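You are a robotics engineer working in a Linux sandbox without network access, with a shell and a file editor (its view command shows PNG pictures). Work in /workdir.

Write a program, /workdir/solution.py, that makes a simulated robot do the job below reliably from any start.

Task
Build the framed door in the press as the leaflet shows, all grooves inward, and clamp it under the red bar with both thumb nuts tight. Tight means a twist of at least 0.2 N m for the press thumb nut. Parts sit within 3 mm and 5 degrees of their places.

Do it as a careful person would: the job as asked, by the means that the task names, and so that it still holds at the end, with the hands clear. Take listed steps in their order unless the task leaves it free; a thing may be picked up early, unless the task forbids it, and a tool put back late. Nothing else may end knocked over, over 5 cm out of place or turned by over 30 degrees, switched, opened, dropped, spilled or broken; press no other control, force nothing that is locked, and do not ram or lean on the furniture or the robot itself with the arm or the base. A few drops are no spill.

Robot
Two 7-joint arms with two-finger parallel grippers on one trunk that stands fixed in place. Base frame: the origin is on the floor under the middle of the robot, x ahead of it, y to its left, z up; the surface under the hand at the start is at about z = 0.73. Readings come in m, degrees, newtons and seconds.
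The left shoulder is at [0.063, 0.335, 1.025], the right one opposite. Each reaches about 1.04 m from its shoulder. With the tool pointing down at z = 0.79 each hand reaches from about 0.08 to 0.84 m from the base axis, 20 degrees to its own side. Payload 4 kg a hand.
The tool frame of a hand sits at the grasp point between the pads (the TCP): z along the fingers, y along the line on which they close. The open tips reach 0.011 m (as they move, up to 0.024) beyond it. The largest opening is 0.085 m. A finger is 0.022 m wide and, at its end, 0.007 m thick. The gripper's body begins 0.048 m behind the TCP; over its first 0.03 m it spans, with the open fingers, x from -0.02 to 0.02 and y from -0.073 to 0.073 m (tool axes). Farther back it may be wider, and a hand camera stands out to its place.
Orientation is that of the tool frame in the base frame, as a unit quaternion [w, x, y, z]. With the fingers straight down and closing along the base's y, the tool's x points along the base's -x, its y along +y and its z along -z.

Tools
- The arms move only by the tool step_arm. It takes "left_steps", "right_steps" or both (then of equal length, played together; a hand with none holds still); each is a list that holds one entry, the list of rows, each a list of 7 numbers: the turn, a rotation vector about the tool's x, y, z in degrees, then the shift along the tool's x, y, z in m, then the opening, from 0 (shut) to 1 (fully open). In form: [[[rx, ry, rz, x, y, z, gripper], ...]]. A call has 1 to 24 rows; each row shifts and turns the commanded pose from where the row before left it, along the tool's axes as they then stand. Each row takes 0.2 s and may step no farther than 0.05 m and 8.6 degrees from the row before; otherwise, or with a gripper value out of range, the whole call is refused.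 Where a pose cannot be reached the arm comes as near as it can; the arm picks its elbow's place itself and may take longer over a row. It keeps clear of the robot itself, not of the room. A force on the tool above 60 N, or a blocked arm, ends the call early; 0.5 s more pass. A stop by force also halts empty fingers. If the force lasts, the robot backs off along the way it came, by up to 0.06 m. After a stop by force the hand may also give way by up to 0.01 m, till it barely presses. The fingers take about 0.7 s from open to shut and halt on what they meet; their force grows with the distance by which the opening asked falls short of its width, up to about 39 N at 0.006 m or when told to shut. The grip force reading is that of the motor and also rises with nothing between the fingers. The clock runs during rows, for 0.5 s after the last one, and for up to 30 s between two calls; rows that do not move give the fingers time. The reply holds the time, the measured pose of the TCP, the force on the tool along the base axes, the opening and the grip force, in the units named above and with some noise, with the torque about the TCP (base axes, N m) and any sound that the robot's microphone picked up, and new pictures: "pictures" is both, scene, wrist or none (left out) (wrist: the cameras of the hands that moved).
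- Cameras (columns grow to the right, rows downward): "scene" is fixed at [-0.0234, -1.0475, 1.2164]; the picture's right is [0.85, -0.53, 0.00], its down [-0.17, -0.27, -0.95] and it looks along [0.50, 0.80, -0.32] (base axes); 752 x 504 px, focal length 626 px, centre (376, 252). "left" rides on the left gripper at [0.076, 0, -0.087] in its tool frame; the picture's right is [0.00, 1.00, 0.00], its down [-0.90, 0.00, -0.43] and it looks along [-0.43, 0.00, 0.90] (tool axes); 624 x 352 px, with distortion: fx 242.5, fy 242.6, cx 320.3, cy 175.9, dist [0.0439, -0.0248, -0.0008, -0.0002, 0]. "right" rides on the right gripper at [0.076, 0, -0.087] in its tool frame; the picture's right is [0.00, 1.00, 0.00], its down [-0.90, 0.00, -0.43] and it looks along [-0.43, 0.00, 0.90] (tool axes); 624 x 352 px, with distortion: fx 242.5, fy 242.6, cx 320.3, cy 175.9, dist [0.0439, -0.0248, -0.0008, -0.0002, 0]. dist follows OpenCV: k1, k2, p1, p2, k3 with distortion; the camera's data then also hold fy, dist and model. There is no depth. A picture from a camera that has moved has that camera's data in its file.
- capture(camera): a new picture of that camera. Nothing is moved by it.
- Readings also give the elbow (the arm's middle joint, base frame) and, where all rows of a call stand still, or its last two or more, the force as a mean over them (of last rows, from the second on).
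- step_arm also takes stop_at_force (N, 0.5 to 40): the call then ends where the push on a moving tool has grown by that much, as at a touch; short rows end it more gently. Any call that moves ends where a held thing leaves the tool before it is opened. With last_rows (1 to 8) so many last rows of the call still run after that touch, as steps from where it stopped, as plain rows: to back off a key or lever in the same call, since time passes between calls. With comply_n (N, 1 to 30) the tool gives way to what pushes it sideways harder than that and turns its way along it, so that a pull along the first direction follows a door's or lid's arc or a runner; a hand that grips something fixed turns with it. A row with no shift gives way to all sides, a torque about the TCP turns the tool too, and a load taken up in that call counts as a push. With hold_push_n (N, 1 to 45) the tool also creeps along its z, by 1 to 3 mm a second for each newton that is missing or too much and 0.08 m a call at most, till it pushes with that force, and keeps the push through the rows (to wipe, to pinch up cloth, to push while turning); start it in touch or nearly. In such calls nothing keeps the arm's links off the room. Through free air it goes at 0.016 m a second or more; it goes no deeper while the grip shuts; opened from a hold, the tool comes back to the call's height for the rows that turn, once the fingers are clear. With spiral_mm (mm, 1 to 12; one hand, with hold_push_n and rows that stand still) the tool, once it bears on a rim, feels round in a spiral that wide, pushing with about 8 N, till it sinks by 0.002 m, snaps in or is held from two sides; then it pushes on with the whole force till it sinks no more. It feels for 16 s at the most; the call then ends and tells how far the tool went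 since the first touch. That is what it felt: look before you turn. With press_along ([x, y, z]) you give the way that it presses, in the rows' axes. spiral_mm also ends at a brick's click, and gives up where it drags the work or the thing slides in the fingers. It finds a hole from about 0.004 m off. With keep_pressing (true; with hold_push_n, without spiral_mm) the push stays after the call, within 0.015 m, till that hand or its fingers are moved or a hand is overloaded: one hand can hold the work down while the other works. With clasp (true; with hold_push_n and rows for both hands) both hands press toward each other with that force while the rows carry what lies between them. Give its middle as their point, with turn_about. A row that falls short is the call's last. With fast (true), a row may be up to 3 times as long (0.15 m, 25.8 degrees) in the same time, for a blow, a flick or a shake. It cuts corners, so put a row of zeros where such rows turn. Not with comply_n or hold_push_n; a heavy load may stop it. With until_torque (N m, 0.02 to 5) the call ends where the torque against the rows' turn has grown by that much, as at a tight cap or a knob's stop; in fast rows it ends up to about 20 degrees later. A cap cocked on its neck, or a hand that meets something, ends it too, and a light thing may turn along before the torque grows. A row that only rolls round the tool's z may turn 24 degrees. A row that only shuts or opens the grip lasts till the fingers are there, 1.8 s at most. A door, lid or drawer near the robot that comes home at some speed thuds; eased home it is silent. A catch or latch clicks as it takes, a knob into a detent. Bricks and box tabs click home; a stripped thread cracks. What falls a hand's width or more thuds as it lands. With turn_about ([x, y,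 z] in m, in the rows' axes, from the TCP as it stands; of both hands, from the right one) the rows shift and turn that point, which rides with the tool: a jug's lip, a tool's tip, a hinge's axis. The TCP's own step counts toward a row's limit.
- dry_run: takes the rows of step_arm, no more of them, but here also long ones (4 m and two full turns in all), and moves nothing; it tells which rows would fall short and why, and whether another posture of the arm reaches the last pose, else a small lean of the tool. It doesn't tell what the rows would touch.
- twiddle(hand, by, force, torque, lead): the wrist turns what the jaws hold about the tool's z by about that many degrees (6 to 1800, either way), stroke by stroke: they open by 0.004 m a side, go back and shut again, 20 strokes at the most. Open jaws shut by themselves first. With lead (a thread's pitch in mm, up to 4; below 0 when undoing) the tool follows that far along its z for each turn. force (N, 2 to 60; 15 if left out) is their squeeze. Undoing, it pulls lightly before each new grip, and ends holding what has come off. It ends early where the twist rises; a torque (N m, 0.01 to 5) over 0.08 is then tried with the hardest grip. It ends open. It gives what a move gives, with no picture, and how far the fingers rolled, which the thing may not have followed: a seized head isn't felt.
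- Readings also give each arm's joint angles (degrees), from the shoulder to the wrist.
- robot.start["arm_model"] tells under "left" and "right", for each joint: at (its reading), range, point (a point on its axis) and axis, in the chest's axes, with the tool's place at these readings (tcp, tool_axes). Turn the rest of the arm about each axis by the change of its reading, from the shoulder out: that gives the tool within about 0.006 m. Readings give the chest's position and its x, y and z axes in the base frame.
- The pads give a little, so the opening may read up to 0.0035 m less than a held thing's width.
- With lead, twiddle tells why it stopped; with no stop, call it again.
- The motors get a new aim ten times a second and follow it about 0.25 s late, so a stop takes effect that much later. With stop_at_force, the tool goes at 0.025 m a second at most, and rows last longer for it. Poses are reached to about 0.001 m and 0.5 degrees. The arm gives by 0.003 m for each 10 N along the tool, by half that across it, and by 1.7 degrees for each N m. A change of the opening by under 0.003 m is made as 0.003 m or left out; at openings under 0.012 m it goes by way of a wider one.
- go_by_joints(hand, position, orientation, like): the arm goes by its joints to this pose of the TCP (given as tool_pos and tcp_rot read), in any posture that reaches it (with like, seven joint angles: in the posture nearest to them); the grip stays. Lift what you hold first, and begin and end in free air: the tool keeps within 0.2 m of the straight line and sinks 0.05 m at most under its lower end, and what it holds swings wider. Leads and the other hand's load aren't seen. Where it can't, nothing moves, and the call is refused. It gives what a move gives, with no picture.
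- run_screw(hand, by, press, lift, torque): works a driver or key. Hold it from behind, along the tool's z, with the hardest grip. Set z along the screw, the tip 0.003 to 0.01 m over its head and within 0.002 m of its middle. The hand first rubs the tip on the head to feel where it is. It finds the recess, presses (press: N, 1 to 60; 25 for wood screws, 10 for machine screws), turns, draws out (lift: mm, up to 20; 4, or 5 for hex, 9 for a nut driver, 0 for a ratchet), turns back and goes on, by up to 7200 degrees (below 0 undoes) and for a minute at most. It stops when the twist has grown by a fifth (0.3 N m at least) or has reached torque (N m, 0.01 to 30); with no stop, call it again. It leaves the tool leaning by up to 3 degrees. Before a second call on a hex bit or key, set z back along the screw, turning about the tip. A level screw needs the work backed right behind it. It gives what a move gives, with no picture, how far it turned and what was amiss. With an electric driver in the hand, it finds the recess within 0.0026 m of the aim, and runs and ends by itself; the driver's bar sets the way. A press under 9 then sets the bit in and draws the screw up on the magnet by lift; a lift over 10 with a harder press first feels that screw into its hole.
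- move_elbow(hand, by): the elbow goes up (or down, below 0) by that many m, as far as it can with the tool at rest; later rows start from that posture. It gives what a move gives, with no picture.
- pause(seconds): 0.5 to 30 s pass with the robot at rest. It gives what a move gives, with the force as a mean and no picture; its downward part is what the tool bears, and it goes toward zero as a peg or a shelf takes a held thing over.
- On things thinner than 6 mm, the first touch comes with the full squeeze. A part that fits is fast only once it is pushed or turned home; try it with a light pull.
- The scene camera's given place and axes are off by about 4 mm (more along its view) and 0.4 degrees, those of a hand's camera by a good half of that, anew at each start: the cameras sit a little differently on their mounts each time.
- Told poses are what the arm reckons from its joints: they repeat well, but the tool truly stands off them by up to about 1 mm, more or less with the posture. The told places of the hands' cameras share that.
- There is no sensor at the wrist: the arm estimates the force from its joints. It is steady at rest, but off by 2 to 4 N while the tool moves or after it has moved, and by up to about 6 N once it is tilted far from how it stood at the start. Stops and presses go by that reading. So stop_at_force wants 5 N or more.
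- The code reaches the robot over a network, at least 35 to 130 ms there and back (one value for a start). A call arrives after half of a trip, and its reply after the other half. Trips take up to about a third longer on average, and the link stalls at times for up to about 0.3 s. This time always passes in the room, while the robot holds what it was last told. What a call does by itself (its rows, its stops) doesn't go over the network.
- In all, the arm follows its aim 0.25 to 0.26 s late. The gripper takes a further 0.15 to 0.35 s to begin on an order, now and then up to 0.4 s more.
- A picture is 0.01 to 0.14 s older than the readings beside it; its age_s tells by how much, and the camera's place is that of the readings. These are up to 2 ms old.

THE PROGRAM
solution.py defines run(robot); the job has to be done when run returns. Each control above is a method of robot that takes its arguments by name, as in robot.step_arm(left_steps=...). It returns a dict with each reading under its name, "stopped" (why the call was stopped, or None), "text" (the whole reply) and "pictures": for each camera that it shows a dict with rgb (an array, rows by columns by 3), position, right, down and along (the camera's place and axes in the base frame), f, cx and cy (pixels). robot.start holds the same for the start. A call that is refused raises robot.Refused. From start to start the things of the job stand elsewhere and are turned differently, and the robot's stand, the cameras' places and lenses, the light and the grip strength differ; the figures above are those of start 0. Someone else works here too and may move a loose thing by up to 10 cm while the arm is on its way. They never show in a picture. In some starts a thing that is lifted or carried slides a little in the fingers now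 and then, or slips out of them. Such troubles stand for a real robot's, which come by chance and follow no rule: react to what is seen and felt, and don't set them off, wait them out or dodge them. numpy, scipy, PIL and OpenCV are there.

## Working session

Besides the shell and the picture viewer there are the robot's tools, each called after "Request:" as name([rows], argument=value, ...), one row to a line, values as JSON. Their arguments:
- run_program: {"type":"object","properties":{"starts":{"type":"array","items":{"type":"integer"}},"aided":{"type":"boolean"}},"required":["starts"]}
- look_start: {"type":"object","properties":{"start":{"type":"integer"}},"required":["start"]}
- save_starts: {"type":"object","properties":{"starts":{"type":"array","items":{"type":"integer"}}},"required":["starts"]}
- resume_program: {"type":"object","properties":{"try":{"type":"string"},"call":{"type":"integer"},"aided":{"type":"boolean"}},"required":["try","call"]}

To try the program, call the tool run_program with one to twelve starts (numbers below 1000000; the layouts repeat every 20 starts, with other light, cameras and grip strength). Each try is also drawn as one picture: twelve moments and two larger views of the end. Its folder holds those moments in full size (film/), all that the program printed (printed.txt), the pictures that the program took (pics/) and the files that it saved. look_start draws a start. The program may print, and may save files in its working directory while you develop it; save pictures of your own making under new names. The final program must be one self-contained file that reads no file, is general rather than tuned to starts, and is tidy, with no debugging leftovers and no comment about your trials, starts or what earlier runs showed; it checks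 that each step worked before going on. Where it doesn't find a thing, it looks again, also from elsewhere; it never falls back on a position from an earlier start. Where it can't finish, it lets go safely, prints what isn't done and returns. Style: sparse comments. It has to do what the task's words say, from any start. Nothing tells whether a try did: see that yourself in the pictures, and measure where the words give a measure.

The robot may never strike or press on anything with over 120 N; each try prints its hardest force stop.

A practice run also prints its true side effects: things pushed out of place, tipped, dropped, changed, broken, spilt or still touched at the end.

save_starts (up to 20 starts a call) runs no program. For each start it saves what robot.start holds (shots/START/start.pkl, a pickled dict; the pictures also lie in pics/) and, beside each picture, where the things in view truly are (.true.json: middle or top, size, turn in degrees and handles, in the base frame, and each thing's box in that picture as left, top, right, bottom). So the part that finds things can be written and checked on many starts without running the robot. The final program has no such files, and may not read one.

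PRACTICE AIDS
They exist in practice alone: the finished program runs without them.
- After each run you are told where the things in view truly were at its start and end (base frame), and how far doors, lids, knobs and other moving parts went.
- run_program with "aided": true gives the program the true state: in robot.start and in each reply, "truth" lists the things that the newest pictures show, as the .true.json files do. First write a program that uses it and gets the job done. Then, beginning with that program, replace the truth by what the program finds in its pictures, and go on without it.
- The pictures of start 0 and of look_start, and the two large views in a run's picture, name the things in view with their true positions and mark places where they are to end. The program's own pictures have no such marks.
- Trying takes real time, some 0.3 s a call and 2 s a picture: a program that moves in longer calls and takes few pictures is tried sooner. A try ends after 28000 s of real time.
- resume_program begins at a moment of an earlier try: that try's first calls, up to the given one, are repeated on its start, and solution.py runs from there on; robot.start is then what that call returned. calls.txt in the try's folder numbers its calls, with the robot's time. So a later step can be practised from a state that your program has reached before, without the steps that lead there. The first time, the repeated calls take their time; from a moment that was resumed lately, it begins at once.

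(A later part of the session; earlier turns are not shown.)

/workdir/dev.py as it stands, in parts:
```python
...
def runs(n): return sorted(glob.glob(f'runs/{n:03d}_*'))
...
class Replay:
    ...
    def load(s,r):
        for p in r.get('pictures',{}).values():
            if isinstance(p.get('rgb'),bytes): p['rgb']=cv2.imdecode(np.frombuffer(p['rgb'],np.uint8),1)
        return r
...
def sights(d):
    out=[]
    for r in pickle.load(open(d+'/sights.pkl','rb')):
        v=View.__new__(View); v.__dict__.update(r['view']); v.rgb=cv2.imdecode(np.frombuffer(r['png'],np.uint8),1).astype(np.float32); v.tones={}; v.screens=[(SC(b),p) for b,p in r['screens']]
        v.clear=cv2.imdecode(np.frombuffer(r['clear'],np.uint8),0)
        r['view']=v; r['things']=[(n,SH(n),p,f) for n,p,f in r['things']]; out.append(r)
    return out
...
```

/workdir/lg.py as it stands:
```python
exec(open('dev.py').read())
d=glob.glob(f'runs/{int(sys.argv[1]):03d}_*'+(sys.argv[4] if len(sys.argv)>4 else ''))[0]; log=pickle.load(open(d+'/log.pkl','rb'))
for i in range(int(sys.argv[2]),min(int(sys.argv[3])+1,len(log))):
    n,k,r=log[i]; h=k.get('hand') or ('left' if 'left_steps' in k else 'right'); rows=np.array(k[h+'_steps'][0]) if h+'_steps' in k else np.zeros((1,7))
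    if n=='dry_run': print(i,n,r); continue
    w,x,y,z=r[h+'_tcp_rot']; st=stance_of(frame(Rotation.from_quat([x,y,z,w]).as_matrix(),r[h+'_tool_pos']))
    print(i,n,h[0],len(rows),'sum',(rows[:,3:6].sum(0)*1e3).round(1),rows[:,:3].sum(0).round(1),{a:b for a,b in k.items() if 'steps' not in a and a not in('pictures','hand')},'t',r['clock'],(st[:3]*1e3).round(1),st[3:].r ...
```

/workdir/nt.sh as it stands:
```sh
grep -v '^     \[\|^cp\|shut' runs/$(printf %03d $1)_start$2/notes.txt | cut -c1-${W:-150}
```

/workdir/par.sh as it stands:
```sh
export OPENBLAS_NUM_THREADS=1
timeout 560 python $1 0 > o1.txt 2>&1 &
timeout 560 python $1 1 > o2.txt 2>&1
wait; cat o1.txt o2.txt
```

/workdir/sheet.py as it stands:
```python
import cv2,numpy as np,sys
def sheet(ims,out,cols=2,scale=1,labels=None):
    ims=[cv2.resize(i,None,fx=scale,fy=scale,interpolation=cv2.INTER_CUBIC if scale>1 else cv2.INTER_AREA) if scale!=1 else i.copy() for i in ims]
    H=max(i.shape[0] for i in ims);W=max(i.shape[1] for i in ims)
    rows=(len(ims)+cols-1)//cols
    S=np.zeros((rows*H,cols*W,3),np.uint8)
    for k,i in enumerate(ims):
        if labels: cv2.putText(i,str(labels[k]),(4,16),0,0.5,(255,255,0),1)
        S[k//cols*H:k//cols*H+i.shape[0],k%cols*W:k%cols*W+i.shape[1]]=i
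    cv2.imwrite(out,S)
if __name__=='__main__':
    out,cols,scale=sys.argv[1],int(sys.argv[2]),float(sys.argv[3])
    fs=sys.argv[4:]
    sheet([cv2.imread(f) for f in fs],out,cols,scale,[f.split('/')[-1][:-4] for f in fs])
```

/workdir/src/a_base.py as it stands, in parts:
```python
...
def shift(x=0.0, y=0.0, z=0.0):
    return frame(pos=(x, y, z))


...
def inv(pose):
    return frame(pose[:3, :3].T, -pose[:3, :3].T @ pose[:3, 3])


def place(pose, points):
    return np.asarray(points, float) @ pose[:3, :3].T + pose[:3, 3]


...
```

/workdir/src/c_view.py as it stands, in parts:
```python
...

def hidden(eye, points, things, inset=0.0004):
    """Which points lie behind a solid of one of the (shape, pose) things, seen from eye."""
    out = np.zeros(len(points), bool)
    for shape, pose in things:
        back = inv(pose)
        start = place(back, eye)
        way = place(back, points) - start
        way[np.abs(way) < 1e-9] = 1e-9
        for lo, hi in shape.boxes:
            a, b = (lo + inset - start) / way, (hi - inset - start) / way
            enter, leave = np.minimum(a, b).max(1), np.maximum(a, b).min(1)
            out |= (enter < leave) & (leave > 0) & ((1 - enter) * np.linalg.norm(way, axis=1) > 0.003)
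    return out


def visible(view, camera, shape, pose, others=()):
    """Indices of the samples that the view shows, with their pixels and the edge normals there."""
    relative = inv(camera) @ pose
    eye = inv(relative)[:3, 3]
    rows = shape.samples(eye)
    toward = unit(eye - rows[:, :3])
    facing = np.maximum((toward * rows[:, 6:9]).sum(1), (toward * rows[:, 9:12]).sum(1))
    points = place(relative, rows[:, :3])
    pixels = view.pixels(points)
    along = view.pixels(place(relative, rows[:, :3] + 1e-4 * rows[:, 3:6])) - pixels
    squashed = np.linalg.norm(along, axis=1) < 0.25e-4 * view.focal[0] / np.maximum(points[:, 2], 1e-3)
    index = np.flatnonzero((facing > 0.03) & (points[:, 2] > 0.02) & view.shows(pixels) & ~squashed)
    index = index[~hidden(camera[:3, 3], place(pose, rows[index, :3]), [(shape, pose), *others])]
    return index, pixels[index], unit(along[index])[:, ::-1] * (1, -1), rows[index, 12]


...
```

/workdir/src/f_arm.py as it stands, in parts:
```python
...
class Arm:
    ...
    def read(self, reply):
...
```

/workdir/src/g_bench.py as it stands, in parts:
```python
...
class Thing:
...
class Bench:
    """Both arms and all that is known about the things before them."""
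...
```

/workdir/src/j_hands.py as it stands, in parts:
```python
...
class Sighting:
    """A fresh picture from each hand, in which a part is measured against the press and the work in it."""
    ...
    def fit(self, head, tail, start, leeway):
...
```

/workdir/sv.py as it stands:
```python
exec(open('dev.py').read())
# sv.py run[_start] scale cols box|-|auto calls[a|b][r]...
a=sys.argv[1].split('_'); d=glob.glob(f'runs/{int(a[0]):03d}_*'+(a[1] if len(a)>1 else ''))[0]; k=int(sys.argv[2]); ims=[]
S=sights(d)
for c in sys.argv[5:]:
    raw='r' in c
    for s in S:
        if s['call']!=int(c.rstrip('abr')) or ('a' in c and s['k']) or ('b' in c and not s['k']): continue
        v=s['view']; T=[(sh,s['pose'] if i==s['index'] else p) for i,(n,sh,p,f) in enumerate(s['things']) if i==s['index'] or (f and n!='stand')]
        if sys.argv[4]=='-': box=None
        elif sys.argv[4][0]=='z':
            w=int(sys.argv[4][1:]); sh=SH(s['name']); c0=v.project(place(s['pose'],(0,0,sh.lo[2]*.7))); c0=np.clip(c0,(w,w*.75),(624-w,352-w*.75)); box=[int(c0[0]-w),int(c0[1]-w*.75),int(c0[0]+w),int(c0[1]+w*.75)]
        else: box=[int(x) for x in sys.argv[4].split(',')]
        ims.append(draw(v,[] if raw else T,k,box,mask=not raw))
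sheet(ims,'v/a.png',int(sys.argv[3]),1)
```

View /workdir/v/a.png

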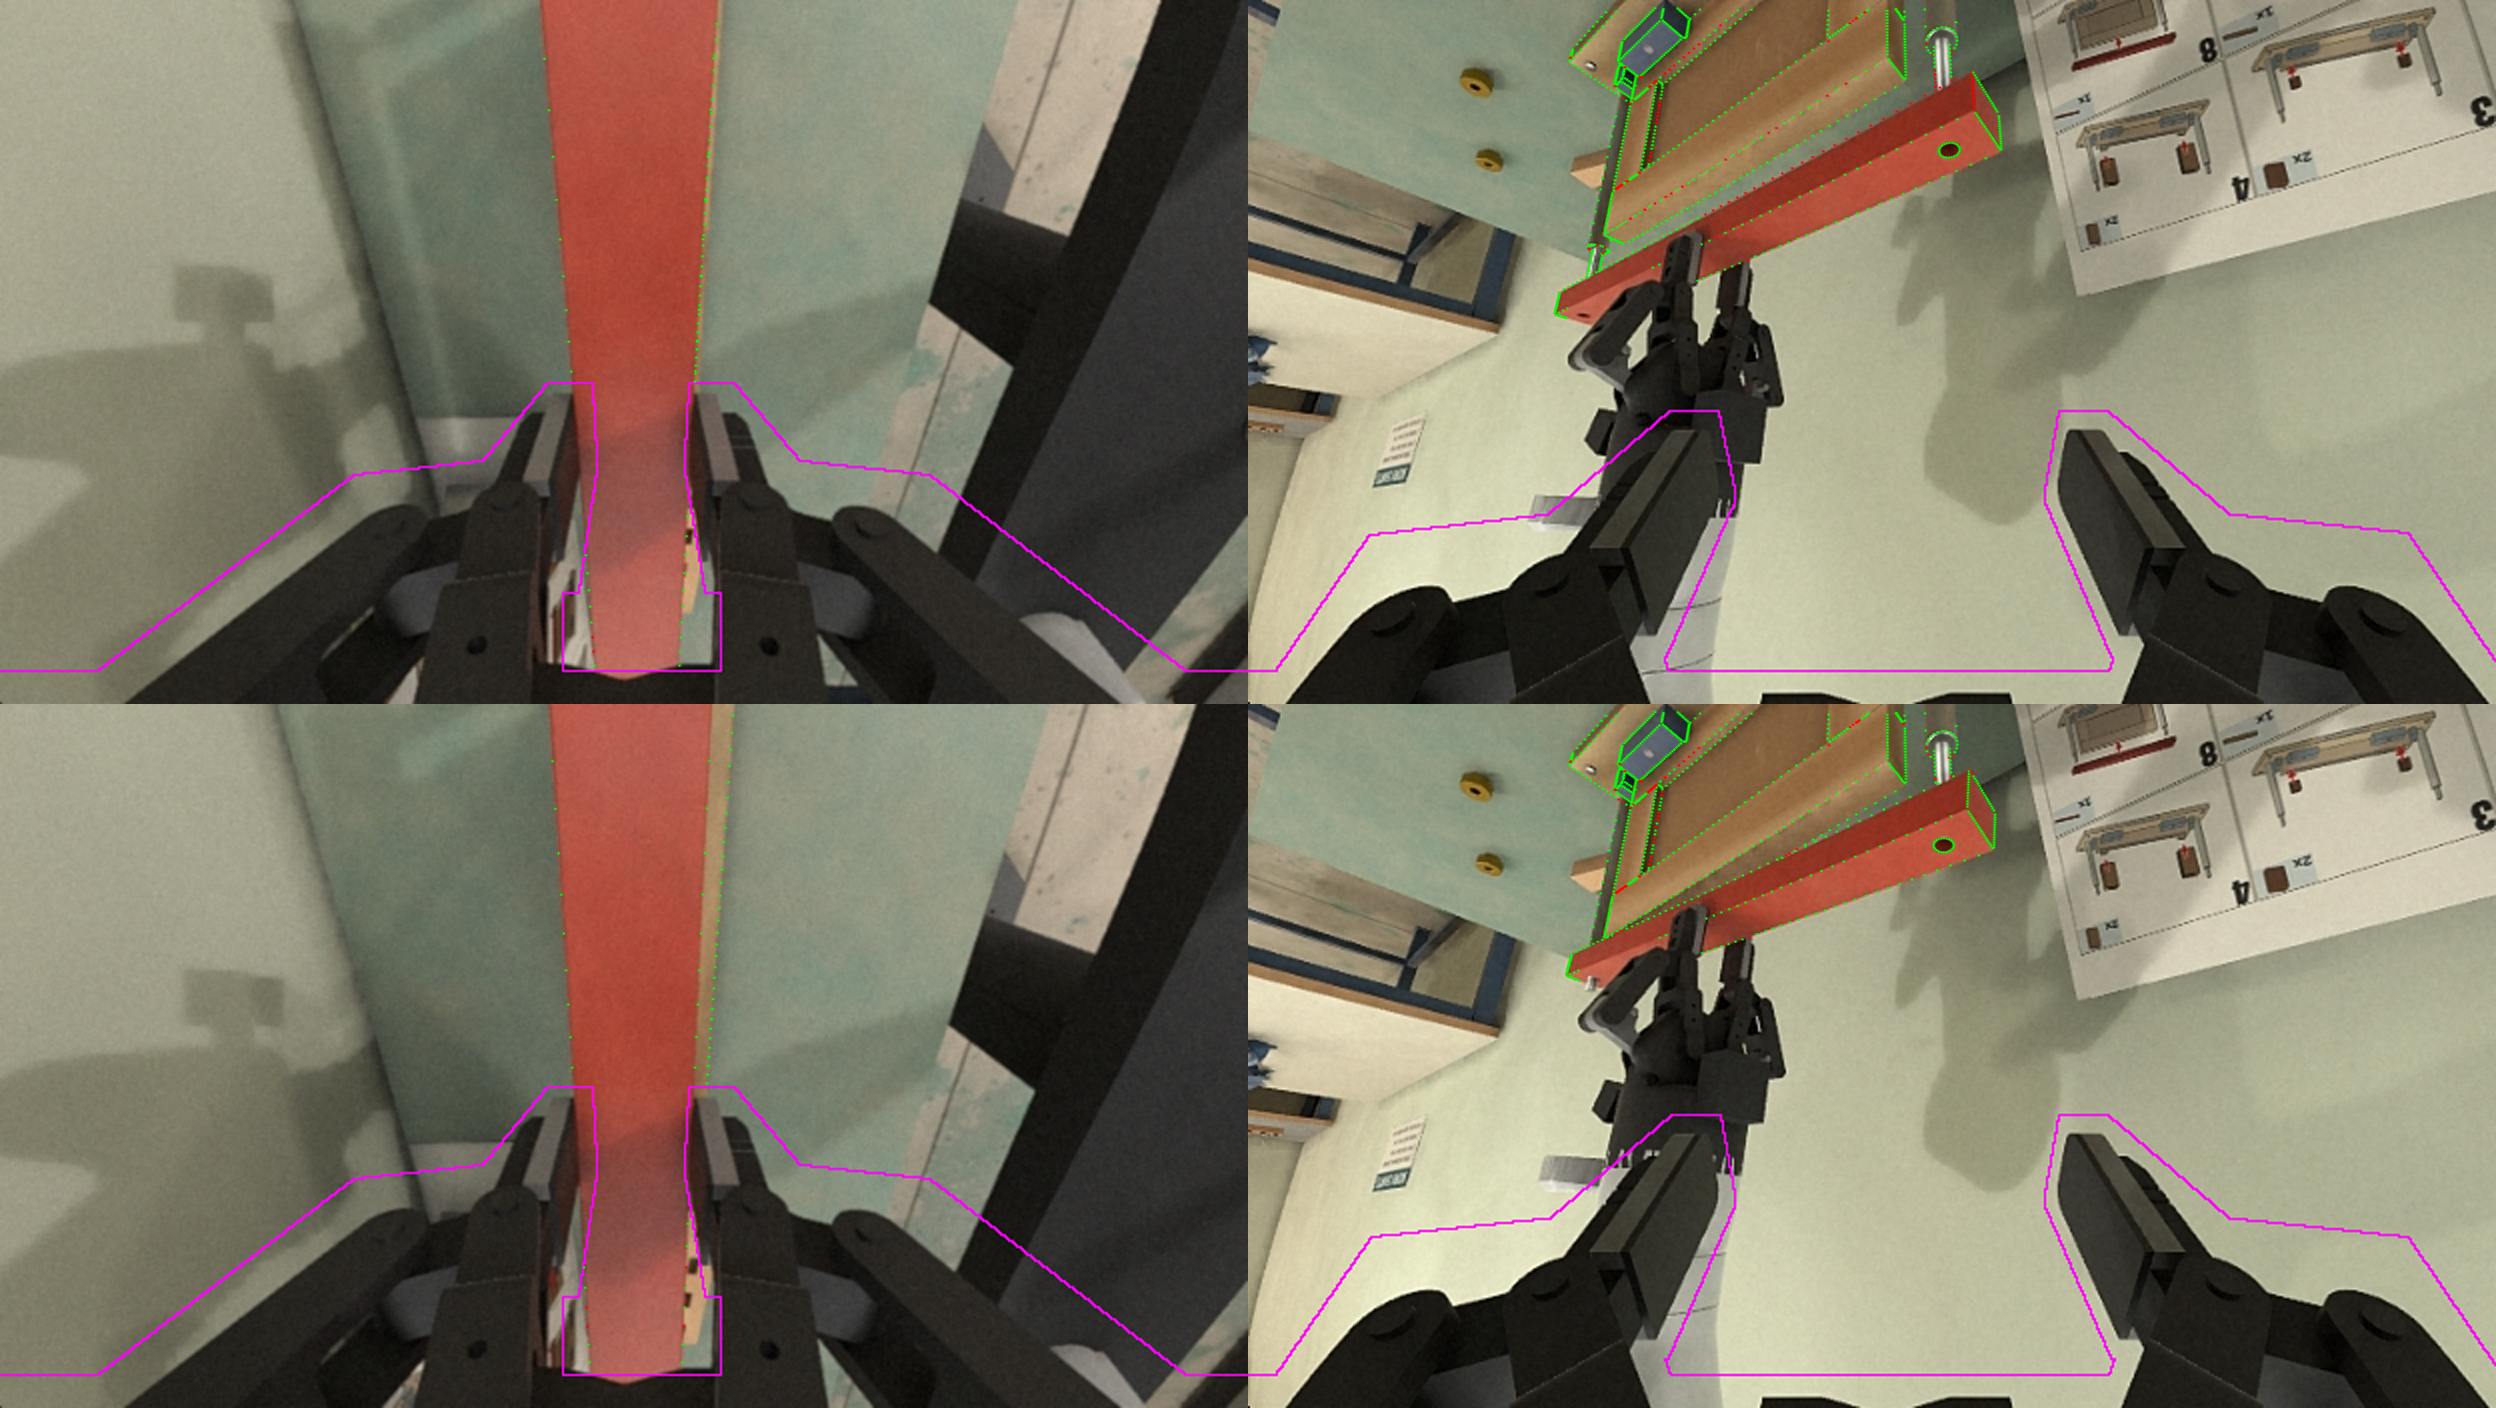

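```bash
cd /workdir && cat >> dev.py <<'E'
def loadcp(path):
    class U(pickle.Unpickler):
        def persistent_load(s,k): return None if k in('robot','none') else globals()[k]
        def find_class(s,m,n): return globals()[n] if n in('Bench','Arm','Thing','Hand','Shape') else super().find_class(m,n)
    return U(open(path,'rb')).load()[1]
def mm(v): return np.round(np.array(v)*((1e3,1e3,1e3,1,1,1)*4)[:len(v)],1).tolist()
def say(*a): pass
def sightings(d,tags=('measure','checked')):
    """(record, Sighting) for every stored pair of pictures"""
    S=sights(d); arms={a.name:a for a in loadcp(d+'/cp_0.pkl')[0].arms}
    for a,b in zip(S,S[1:]):
        if a['tag'] not in tags or a['k'] or b['call']!=a['call']: continue
        be=Bench.__new__(Bench); be.things=[]
        for n,s,p,f in a['things']:
            t=Thing.__new__(Thing); t.name,t.shape,t.pose,t.fixed=n,s,p,f; be.things.append(t)
        s=Sighting.__new__(Sighting); s.bench=be; s.thing=be.things[a['index']]; s.views=[a['view'],b['view']]; s.arms=[arms[v.name] for v in s.views]
        yield a,s
E
cat > t20.py <<'E'
exec(open('dev.py').read())
for a,s in sightings(runs(20)[1]):
    if a['call']!=326: continue
    pads=shift(z=.012); L=[0.002, 0.0004, 0.002, 0.15, 2.0, 0.15]
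    for st in ([0]*6,[.002,0,0,0,0,0],[-.002,0,0,0,0,0],[-.004,0,0,0,0,0],[0,0,.002,0,0,0],[0,0,-.002,0,0,0],[0,0,0,0,1,0],[0,0,0,0,-1,0]):
        f=s.fit(lambda t:t@pads,inv(pads)@a['grip'],np.array(st,float),L); print(mm(st),round(f.share,2),mm(f.values[:6]+st),mm(f.values[6:12]),mm(f.values[12:]),f.matched,f.seen)
E
python t20.py; python sv.py 20_41 6 2 440,10,580,110 326b 326br 330b 330br; python lg.py 20 314 331 41 | cut -c1-220 | grep -v dry_run
```

```text
[0.0, 0.0, 0.0, 0.0, 0.0, 0.0] 0.85 [-0.2, 0.0, 0.0, 0.1, -0.0, -0.0] [-0.0, 1.7, -0.5, -0.4, 0.0, -0.1] [0.8, -0.8, 0.8, -0.1, 0.1, 0.1] [ 34 179  34 313   0  51   0 185   0   0   0  88   0  23   0   0   0   0   0   0   0   0] [ 36 216  34 340   0  60   0 203   0   0   0 111   0  29   0   0   0   0   0   0   0   0]
[2.0, 0.0, 0.0, 0.0, 0.0, 0.0] 0.84 [0.0, 0.0, 0.0, 0.1, -0.0, -0.0] [-0.2, 1.7, -0.5, -0.4, -0.0, -0.1] [0.8, -0.8, 0.8, -0.1, 0.1, 0.1] [ 34 177  33 314   0  51   0 183   0   0   0  88   0  23   0   0   0   0   0   0   0   0] [ 36 216  33 340   0  60   0 203   0   0   0 111   0  29   0   0   0   0   0   0   0   0]
[-2.0, 0.0, 0.0, 0.0, 0.0, 0.0] 0.85 [-0.4, 0.0, 0.0, 0.1, -0.0, -0.0] [0.1, 1.7, -0.5, -0.4, 0.0, -0.1] [0.8, -0.8, 0.8, -0.1, 0.1, 0.1] [ 34 179  33 313   0  51   0 185   0   0   0  88   0  24   0   0   0   0   0   0   0   0] [ 36 216  33 340   0  60   0 203   0   0   0 111   0  29   0   0   0   0   0   0   0   0]
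[-4.0, 0.0, 0.0, 0.0, 0.0, 0.0] 0.84 [-0.5, 0.0, 0.0, 0.1, -0.0, -0.0] [0.3, 1.8, -0.5, -0.4, 0.0, -0.1] [0.8, -0.8, 0.7, -0.1, 0.1, 0.1] [ 32 179  33 314   0  51   0 186   0   0   0  88   0  24   0   0   0   0   0   0   0   0] [ 36 216  33 340   0  60   0 203   0   0   0 111   0  29   0   0   0   0   0   0   0   0]
[0.0, 0.0, 2.0, 0.0, 0.0, 0.0] 0.85 [-0.2, 0.0, 0.1, 0.1, 0.0, -0.0] [-0.0, 1.7, -0.5, -0.4, -0.0, -0.1] [0.8, -0.8, 0.8, -0.1, 0.1, 0.1] [ 34 179  34 313   0  51   0 184   0   0   0  88   0  24   0   0   0   0   0   0   0   0] [ 36 216  34 340   0  60   0 203   0   0   0 111   0  29   0   0   0   0   0   0   0   0]
[0.0, 0.0, -2.0, 0.0, 0.0, 0.0] 0.84 [-0.2, 0.0, -0.0, 0.1, -0.0, -0.0] [-0.0, 1.7, -0.4, -0.4, 0.0, -0.1] [0.8, -0.8, 0.8, -0.1, 0.1, 0.1] [ 33 179  34 313   0  51   0 185   0   0   0  88   0  23   0   0   0   0   0   0   0   0] [ 36 216  34 340   0  60   0 203   0   0   0 111   0  29   0   0   0   0   0   0   0   0]
[0.0, 0.0, 0.0, 0.0, 1.0, 0.0] 0.85 [-0.2, 0.0, 0.0, 0.1, -0.0, -0.0] [-0.0, 1.7, -0.5, -0.4, -0.0, -0.1] [0.8, -0.8, 0.8, -0.1, 0.1, 0.1] [ 34 179  34 313   0  51   0 185   0   0   0  88   0  24   0   0   0   0   0   0   0   0] [ 36 216  34 340   0  60   0 203   0   0   0 111   0  29   0   0   0   0   0   0   0   0]
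[0.0, 0.0, 0.0, 0.0, -1.0, 0.0] 0.84 [-0.2, 0.0, 0.0, 0.1, -0.0, -0.0] [-0.0, 1.7, -0.5, -0.4, 0.0, -0.1] [0.8, -0.8, 0.8, -0.1, 0.1, 0.1] [ 34 178  34 313   0  51   0 185   0   0   0  88   0  24   0   0   0   0   0   0   0   0] [ 36 216  34 340   0  60   0 203   0   0   0 111   0  29   0   0   0   0   0   0   0   0]
314 step_arm r 22 sum [-59.9 -66.  182.5] [-0.2 -0.1 -1.3] {} t 595.8 [ 446.  -245.   812.1] [91.29  2.91] [0.1, 1.7, 0.5] [-0.21, 0.06, 0.06] 0.0403  
315 step_arm r 2 sum [ 1.5  0.5 21.1] [-0.2 -0.1 -0.1] {} t 596.9 [ 446.7 -245.1  790.1] [91.3   3.32] [0.5, 1.0, -0.1] [-0.25, -0.02, 0.04] 0.0403  
316 step_arm r 4 sum [ 1.4  0.  23.8] [ 0.   0.1 -0. ] {'stop_at_force': 10} t 598.5 [ 446.5 -244.1  766.5] [91.22  3.32] [0.2, 1.5, 2.5] [-0.1, 0.02, -0.04] 0.0403  
317 step_arm r 1 sum [0. 0. 0.] [0. 0. 0.] {} t 600.1 [ 446.8 -244.1  766.9] [91.22  2.76] [-0.5, 1.8, 2.4] [-0.29, -0.01, -0.23] 0.0301  
318 step_arm r 4 sum [ -1.4   0.1 -29.7] [ 0.  -0.3 -0. ] {} t 601.6 [ 446.6 -244.   796.6] [91.3   3.24] [-0.8, 1.8, -3.4] [-0.2, -0.33, -0.21] 0.0301  
320 step_arm r 24 sum [  86.8   -0.8 -209.5] [-8.1  4.9 93.7] {} t 607.4 [ 481.9 -200.3 1016. ] [-2.63 -1.72] [-1.2, 1.2, -1.9] [-0.09, -0.12, 0.04] 0.0301  
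321 step_arm r 14 sum [ 22.1 -42.2 -21.1] [ 1.3 -5.  87.3] {} t 611.0 [ 532.2 -180.6 1037. ] [-90.    3.4] [0.8, 1.0, -1.9] [0.0, 0.25, 0.02] 0.0301  
322 step_arm r 3 sum [ 0.9 -0.2 16.9] [-0.1  0.   0. ] {} t 612.3 [ 532.9 -180.5 1019.2] [-90.16   3.4 ] [0.5, 0.1, -0.1] [-0.06, 0.1, -0.09] 0.0301  
324 step_arm l 18 sum [ 147.6 -389.2  -12.5] [ 47.3 -45.9 111.8] {} t 616.8 [ 455.1   17.7 1166.3] [145.11  45.81] [0.8, 1.9, 1.6] [-0.51, 0.31, -0.32] 0.0848  
325 step_arm r 3 sum [0. 0. 0.] [0. 0. 0.] {} t 618.0 [ 533.  -180.5 1019.6] [-90.08   3.32] [0.0, 0.6, -1.2] [0.03, 0.0, -0.02] 0.0301  
326 step_arm l 3 sum [0. 0. 0.] [0. 0. 0.] {} t 619.3 [ 455.4   18.2 1166.4] [145.14  45.89] [0.7, 1.5, 1.0] [-0.52, 0.25, -0.27] 0.0851  
327 step_arm r 2 sum [ 2.2 -1.5  5.1] [0.3 0.7 0.2] {} t 620.7 [ 534.7 -182.3 1014.6] [-90.17   2.67] [0.0, 0.5, -0.5] [-0.04, 0.05, -0.03] 0.0301  
328 step_arm r 15 sum [ 2.1  0.3 43.9] [ 0. -0.  0.] {'stop_at_force': 10} t 623.4 [ 534.8 -183.4  994.5] [-90.09   3.16] [0.1, 0.2, 1.2] [0.01, -0.13, -0.03] 0.0301 stopped in row 10 (right hand): the force on the tool 
329 step_arm r 3 sum [0. 0. 0.] [0. 0. 0.] {} t 624.6 [ 534.8 -183.3  994.5] [-90.09   3.  ] [0.7, -2.5, 0.6] [0.34, -0.07, -0.02] 0.0301  
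330 step_arm l 3 sum [0. 0. 0.] [0. 0. 0.] {} t 625.9 [ 455.4   18.1 1166.5] [145.14  45.89] [-0.6, 1.0, 0.9] [-0.42, 0.09, -0.17] 0.0848  
331 step_arm r 12 sum [ -2.1  -0.2 -45.2] [0. 0. 0.] {} t 629.5 [ 534.6 -182.1 1027.1] [-90.17   2.35] [-1.0, 0.0, 2.1] [-0.06, -0.07, -0.01] 0.0 stopped in row 9 (right hand): the held thing left the tool; the commanded
```

View /workdir/v/a.png

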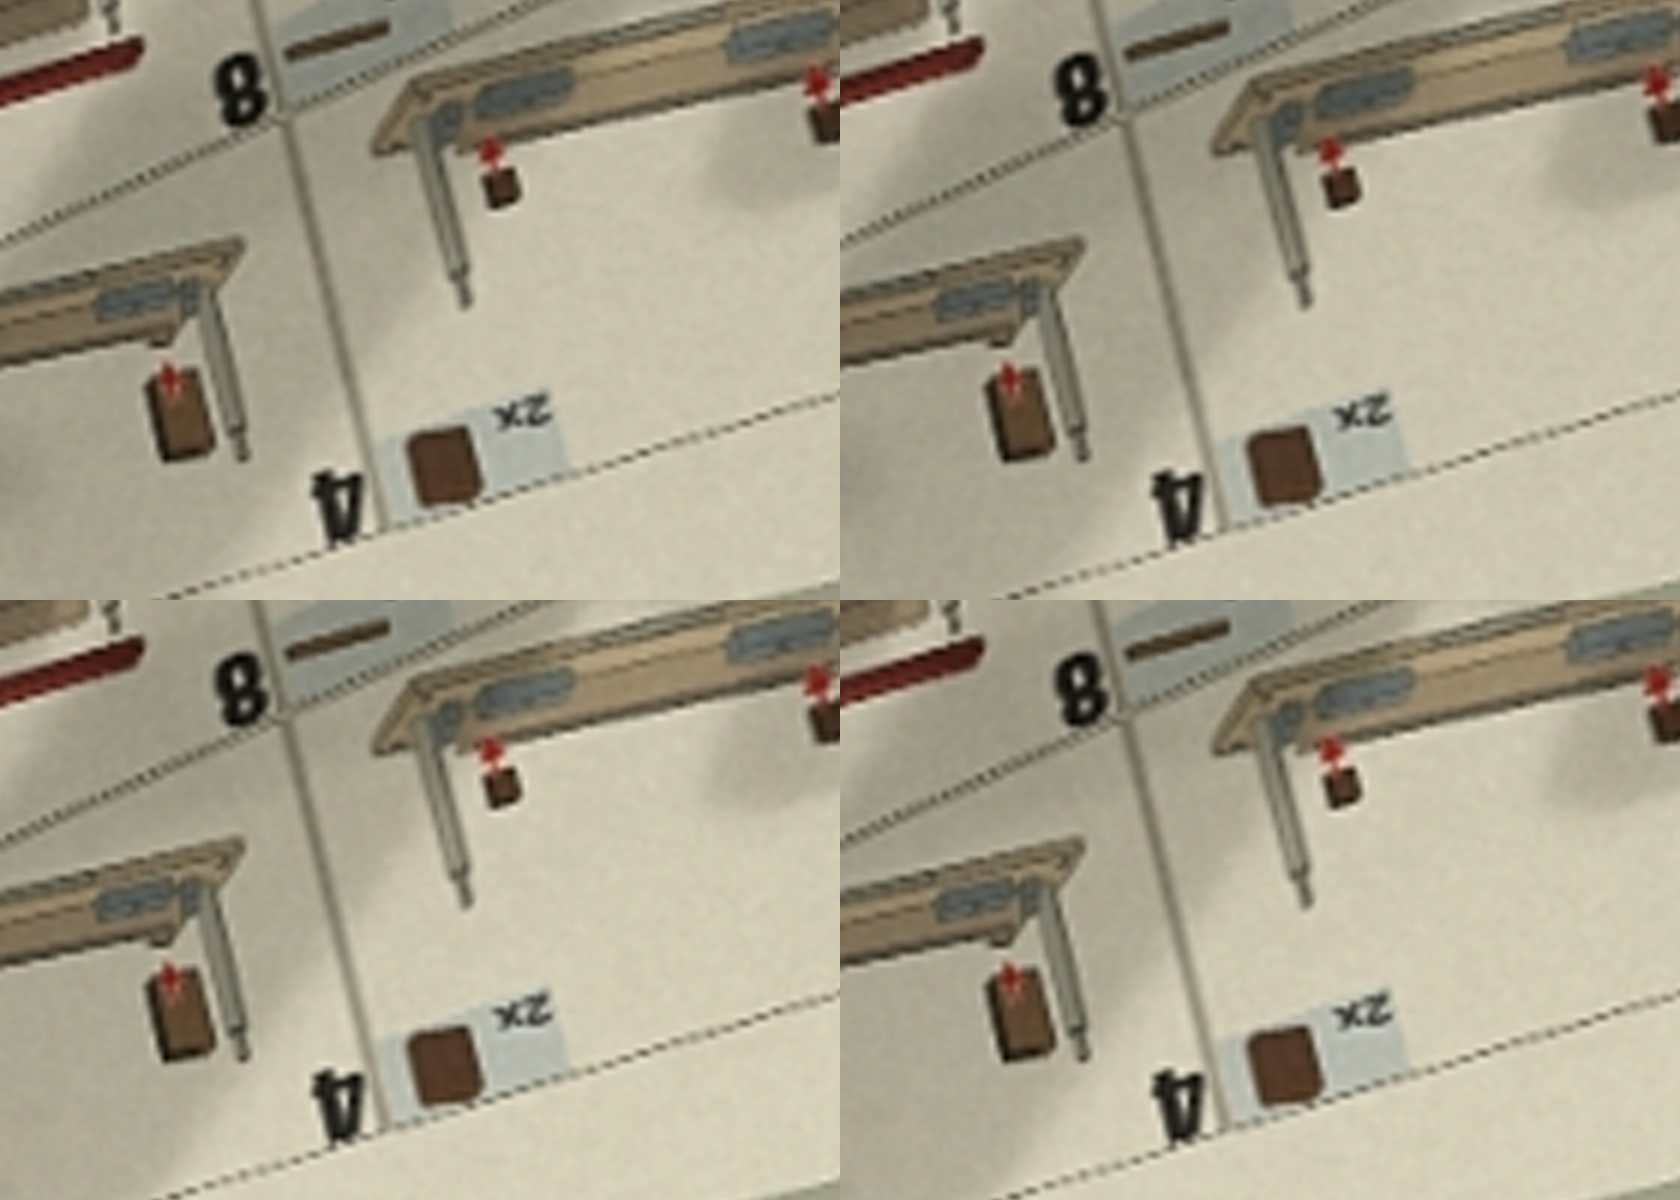

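```bash
cd /workdir && cat > t21.py <<'E'
exec(open('dev.py').read())
pads=shift(z=.012); L=[0.002, 0.0004, 0.002, 0.15, 2.0, 0.15]; R={}
for d in (runs(20)+runs(17))[int(sys.argv[1])::2]:
  for a,s in sightings(d,('measure',)):
    if d.endswith('43') and a['call']>240: continue
    t=time.time(); f=s.fit(lambda t:t@pads,inv(pads)@a['grip'],np.zeros(6),L); t=time.time()-t
    e=f.values[6:12]
    if abs(e[:3]).max()>.0009 or abs(e[3:]).max()>.22 or f.share<.7: print(d[-2:],a['call'],a['name'],round(f.share,2),mm(e),mm(f.values[12:]),f.seen[:4],round(t,1))
E
bash par.sh t21.py > before.txt; cat before.txt | cut -c1-150
python - <<'E'
def sub(path,old,new,count=1):
    s=open(path).read(); assert old in s,(path,old[:60]); open(path,'w').write(s.replace(old,new,count))
sub('/workdir/src/c_view.py','''def hidden(eye, points, things, inset=0.0004):
    """Which points lie behind a solid of one of the (shape, pose) things, seen from eye."""
''','''def hidden(eye, points, things, halo=0.0):
    """Which points lie behind one of the (shape, pose) things, seen from eye, or far behind and within halo (rad) of it."""
''')
sub('/workdir/src/c_view.py','''        for lo, hi in shape.boxes:
            a, b = (lo + inset - start) / way, (hi - inset - start) / way
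            enter, leave = np.minimum(a, b).max(1), np.maximum(a, b).min(1)
            out |= (enter < leave) & (leave > 0) & ((1 - enter) * np.linalg.norm(way, axis=1) > 0.003)
''','''        length = np.linalg.norm(way, axis=1)
        for lo, hi in shape.boxes:
            wider = halo * np.linalg.norm(np.clip(start, lo, hi) - start)
            for more, behind in ((-0.0004, 0.003), (wider, 0.03))[:1 + (halo > 0)]:
                a, b = (lo - more - start) / way, (hi + more - start) / way
                enter, leave = np.minimum(a, b).max(1), np.maximum(a, b).min(1)
                out |= (enter < leave) & (leave > 0) & ((1 - enter) * length > behind)
''')
sub('/workdir/src/c_view.py','''    index = index[~hidden(camera[:3, 3], place(pose, rows[index, :3]), [(shape, pose), *others])]
''','''    for things, halo in (([(shape, pose)], 0), (others, 3 / view.focal[0])):
        index = index[~hidden(camera[:3, 3], place(pose, rows[index, :3]), things, halo)] if len(index) else index
''')
E
echo; bash par.sh t21.py | cut -c1-150
```

```text
40 306 tenon 0.68 [-0.3, 0.5, -0.3, 0.1, 0.1, -0.0] [-0.4, 0.6, 0.5, 0.0, 0.2, -0.1] [ 14  46 305 329] 0.3
40 385 nut 0.62 [0.1, 0.4, 0.7, 0.1, -0.0, 0.0] [0.1, 0.3, -0.1, -0.0, 0.0, 0.0] [55 58 51 25] 0.3
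40 455 nut 0.64 [0.2, 0.5, 0.3, 0.1, -0.0, -0.1] [-0.0, 0.4, -0.1, 0.1, -0.1, -0.1] [ 55  58 324 434] 0.5
40 459 nut 0.65 [0.6, 0.7, 1.1, 0.2, -0.1, -0.0] [0.2, 0.5, 0.0, 0.1, -0.1, -0.1] [ 55  60 282 427] 0.5
43 180 panel 0.65 [-0.1, 0.3, -0.1, 0.1, 0.0, -0.1] [0.3, 0.2, 0.1, 0.0, 0.0, -0.0] [ 30 137 333 557] 0.3
43 187 panel 0.63 [0.1, 0.0, -0.9, 0.1, 0.0, 0.1] [0.3, 0.0, 0.0, 0.0, 0.0, -0.0] [ 28 128 316 557] 0.3
43 221 tenon 0.7 [0.1, -0.4, 0.0, -0.1, 0.0, 0.0] [-0.4, 0.0, -0.2, 0.0, -0.0, -0.0] [  6  37 295 785] 0.3
22 48 tenon 0.86 [0.2, -0.6, -0.1, -0.3, -0.0, -0.0] [0.3, 0.5, 0.6, 0.0, -0.0, -0.1] [ 44 108 316 815] 0.2
22 174 panel 0.66 [-0.1, -0.3, -0.1, -0.0, 0.0, -0.0] [0.1, 0.1, -0.0, 0.0, -0.0, -0.0] [ 28 138 347 641] 0.3
22 264 bar 0.93 [0.1, 1.2, 1.0, -0.2, -0.0, 0.1] [-0.1, 0.3, -0.2, -0.0, -0.0, -0.0] [ 35 169  33 297] 0.3
22 285 nut 0.68 [0.2, -1.1, 0.1, -0.2, -0.0, 0.0] [-0.2, 0.3, 0.0, 0.0, 0.0, -0.0] [ 55  70 335  26] 0.3
41 108 tenon 0.67 [-0.1, -0.7, -0.4, -0.0, 0.1, -0.0] [-0.1, 0.9, -1.0, -0.0, 0.1, 0.0] [ 64 111 337 683] 0.2
41 116 tenon 0.85 [-0.0, -0.2, -0.3, 0.3, 0.1, 0.0] [-0.1, 0.8, -0.9, -0.0, 0.1, 0.1] [ 26  22 285 683] 0.2
41 273 tenon 0.67 [0.5, -0.5, 1.7, -0.2, -0.2, -0.2] [-0.9, 0.9, -0.3, 0.0, 0.2, -0.0] [ 25  96 326 521] 0.3
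41 283 tenon 0.2 [-0.4, -0.7, 0.6, -0.3, 0.0, -0.1] [-1.0, 0.8, -0.2, 0.0, 0.2, -0.0] [  6   3 284 496] 0.4
41 326 bar 0.85 [-0.0, 1.7, -0.5, -0.4, 0.0, -0.1] [0.8, -0.8, 0.8, -0.1, 0.1, 0.1] [ 36 216  34 340] 0.4
44 83 tenon 0.81 [-0.0, -0.5, 0.2, -0.2, 0.0, -0.0] [-0.3, -0.5, 0.0, 0.0, 0.1, 0.0] [ 17  14 254 711] 0.2
44 116 tenon 0.88 [0.6, 0.2, -0.2, 0.3, 0.0, 0.1] [0.0, -0.5, 0.4, -0.0, 0.1, 0.0] [ 20  29 239 755] 0.2
44 226 tenon 0.83 [0.5, 0.5, 0.1, 0.2, -0.1, 0.0] [-0.0, 0.9, -0.4, 0.1, 0.0, -0.0] [ 14  28 246 294] 0.3

40 306 tenon 0.67 [-0.4, 0.6, -0.3, 0.1, 0.1, -0.1] [-0.2, 0.7, 0.5, 0.0, 0.1, -0.2] [ 17  32 243 297] 0.4
40 385 nut 0.59 [0.2, 0.4, 0.7, 0.1, -0.0, 0.0] [0.2, 0.3, -0.2, -0.0, 0.0, 0.0] [55 55 49 24] 0.3
40 455 nut 0.65 [0.1, 0.5, 0.3, 0.1, -0.0, -0.0] [-0.1, 0.4, 0.0, 0.1, -0.1, -0.1] [ 55  56 216 413] 0.6
40 459 nut 0.68 [0.7, 0.7, 1.1, 0.2, -0.1, -0.0] [0.2, 0.5, 0.1, 0.1, -0.1, -0.1] [ 55  57 240 406] 0.5
43 72 tenon 0.54 [0.2, -0.3, -0.0, -0.1, 0.0, 0.0] [-0.3, 0.3, -0.3, 0.0, 0.1, -0.0] [ 42  76 306 746] 0.2
43 83 tenon 0.33 [0.1, -0.3, 0.1, 0.0, 0.0, 0.0] [-0.4, 0.3, -0.3, 0.0, 0.0, -0.0] [ 13   0 250 735] 0.2
43 180 panel 0.66 [-0.0, 0.1, -0.3, 0.1, 0.0, 0.0] [0.3, 0.3, 0.1, 0.0, 0.0, -0.0] [ 30 125 230 523] 0.3
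43 187 panel 0.64 [0.1, 0.0, -0.7, 0.1, 0.0, 0.0] [0.2, 0.0, 0.0, 0.0, 0.0, -0.0] [ 28 126 225 524] 0.3
43 221 tenon 0.67 [0.1, -0.5, -0.0, -0.1, 0.0, 0.0] [-0.5, 0.0, -0.2, 0.0, -0.0, -0.0] [  7  36 243 770] 0.4
22 48 tenon 0.85 [0.2, -0.6, -0.1, -0.3, -0.0, -0.0] [0.3, 0.4, 0.7, -0.0, 0.0, -0.0] [ 44 104 309 730] 0.2
22 174 panel 0.69 [-0.0, -0.3, -0.2, -0.0, 0.0, -0.0] [0.1, 0.1, 0.0, 0.0, -0.0, -0.0] [ 30 132 230 579] 0.3
22 285 nut 0.68 [0.2, -1.1, 0.1, -0.2, -0.0, 0.0] [-0.2, 0.3, -0.0, 0.0, 0.0, -0.0] [ 55  68 295  25] 0.4
41 108 tenon 0.68 [-0.1, -0.7, -0.4, -0.0, 0.1, -0.0] [-0.1, 0.8, -1.0, -0.1, 0.1, 0.0] [ 64 111 327 633] 0.3
41 116 tenon 0.85 [-0.0, -0.2, -0.3, 0.3, 0.1, 0.0] [-0.1, 0.8, -0.9, -0.0, 0.1, 0.1] [ 26  22 277 633] 0.3
41 273 tenon 0.64 [0.5, -0.5, 1.6, -0.2, -0.2, -0.1] [-0.9, 0.9, -0.3, 0.0, 0.2, -0.0] [ 25  96 267 500] 0.4
41 283 tenon 0.47 [-0.4, -0.7, 0.5, -0.3, 0.0, -0.0] [-0.9, 0.8, -0.2, 0.0, 0.2, -0.0] [  6  16 218 467] 0.4
44 83 tenon 0.81 [-0.0, -0.5, 0.2, -0.2, 0.0, -0.0] [-0.3, -0.5, 0.0, 0.0, 0.1, 0.0] [ 17  14 250 699] 0.2
44 116 tenon 0.88 [0.6, 0.2, -0.2, 0.3, 0.0, 0.1] [0.0, -0.5, 0.4, -0.0, 0.1, 0.0] [ 20  29 235 749] 0.3
44 226 tenon 0.78 [0.5, 0.5, 0.1, 0.2, -0.1, 0.0] [-0.1, 0.9, -0.5, 0.1, 0.0, -0.1] [ 14  23 208 279] 0.3
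```

```bash
cd /workdir && bash nt.sh 20 41 | grep -E '^(10[5-9]|11[0-9]|27[0-9]|28[0-9]) '; python sv.py 20_41 3 4 z70 108 273 283 && cp v/a.png v/b.png; python sv.py 20_43 3 4 z70 72 72r; python -c "
import cv2,numpy as np
a,b=cv2.imread('/workdir/v/a.png'),cv2.imread('/workdir/v/b.png'); cv2.imwrite('/workdir/v/a.png',np.vstack([b,a]))"
```

```text
105 measure tenon l 48/56 58/71 v[-0.1 0 0.4 -0.1 0.3 0]
108 measure tenon l 42/62 71/111 v[1.6 -0.1 2.9 0 -1.2 0]
110 lower tenon l off[0 0.6 1.4 0.3 0.1 0] gap8.0 F[-1.0 0 2.0] row 9 
114 seat tenon l off[-0.1 0.5 -3.7 0.2 0.1 0] gap8.0 F[-2.0 2.0 0] 
116 measure tenon l 19/24 28/31 v[-1.5 -0.1 -3.6 0 0.4 0]
273 measure tenon l 19/25 65/98 v[1.0 0.5 -0.4 0 -1.5 0]
275 lower tenon l off[0.1 0.6 7.9 -0.3 -0.1 -0.2] gap8.0 F[-1.0 0 2.0] row 9 
281 seat tenon l off[0 -0.6 -1.5 -0.1 0.1 -0.2] gap8.0 F[-1.0 0 4.0] 
283 measure tenon l 6/6 8/16 v[-1.7 0 0.6 0 0.5 0]
287 checked tenon l 92/97 74/96 v[-0.7 -0.5 0 -0.1 -0.9 -0.2]
```

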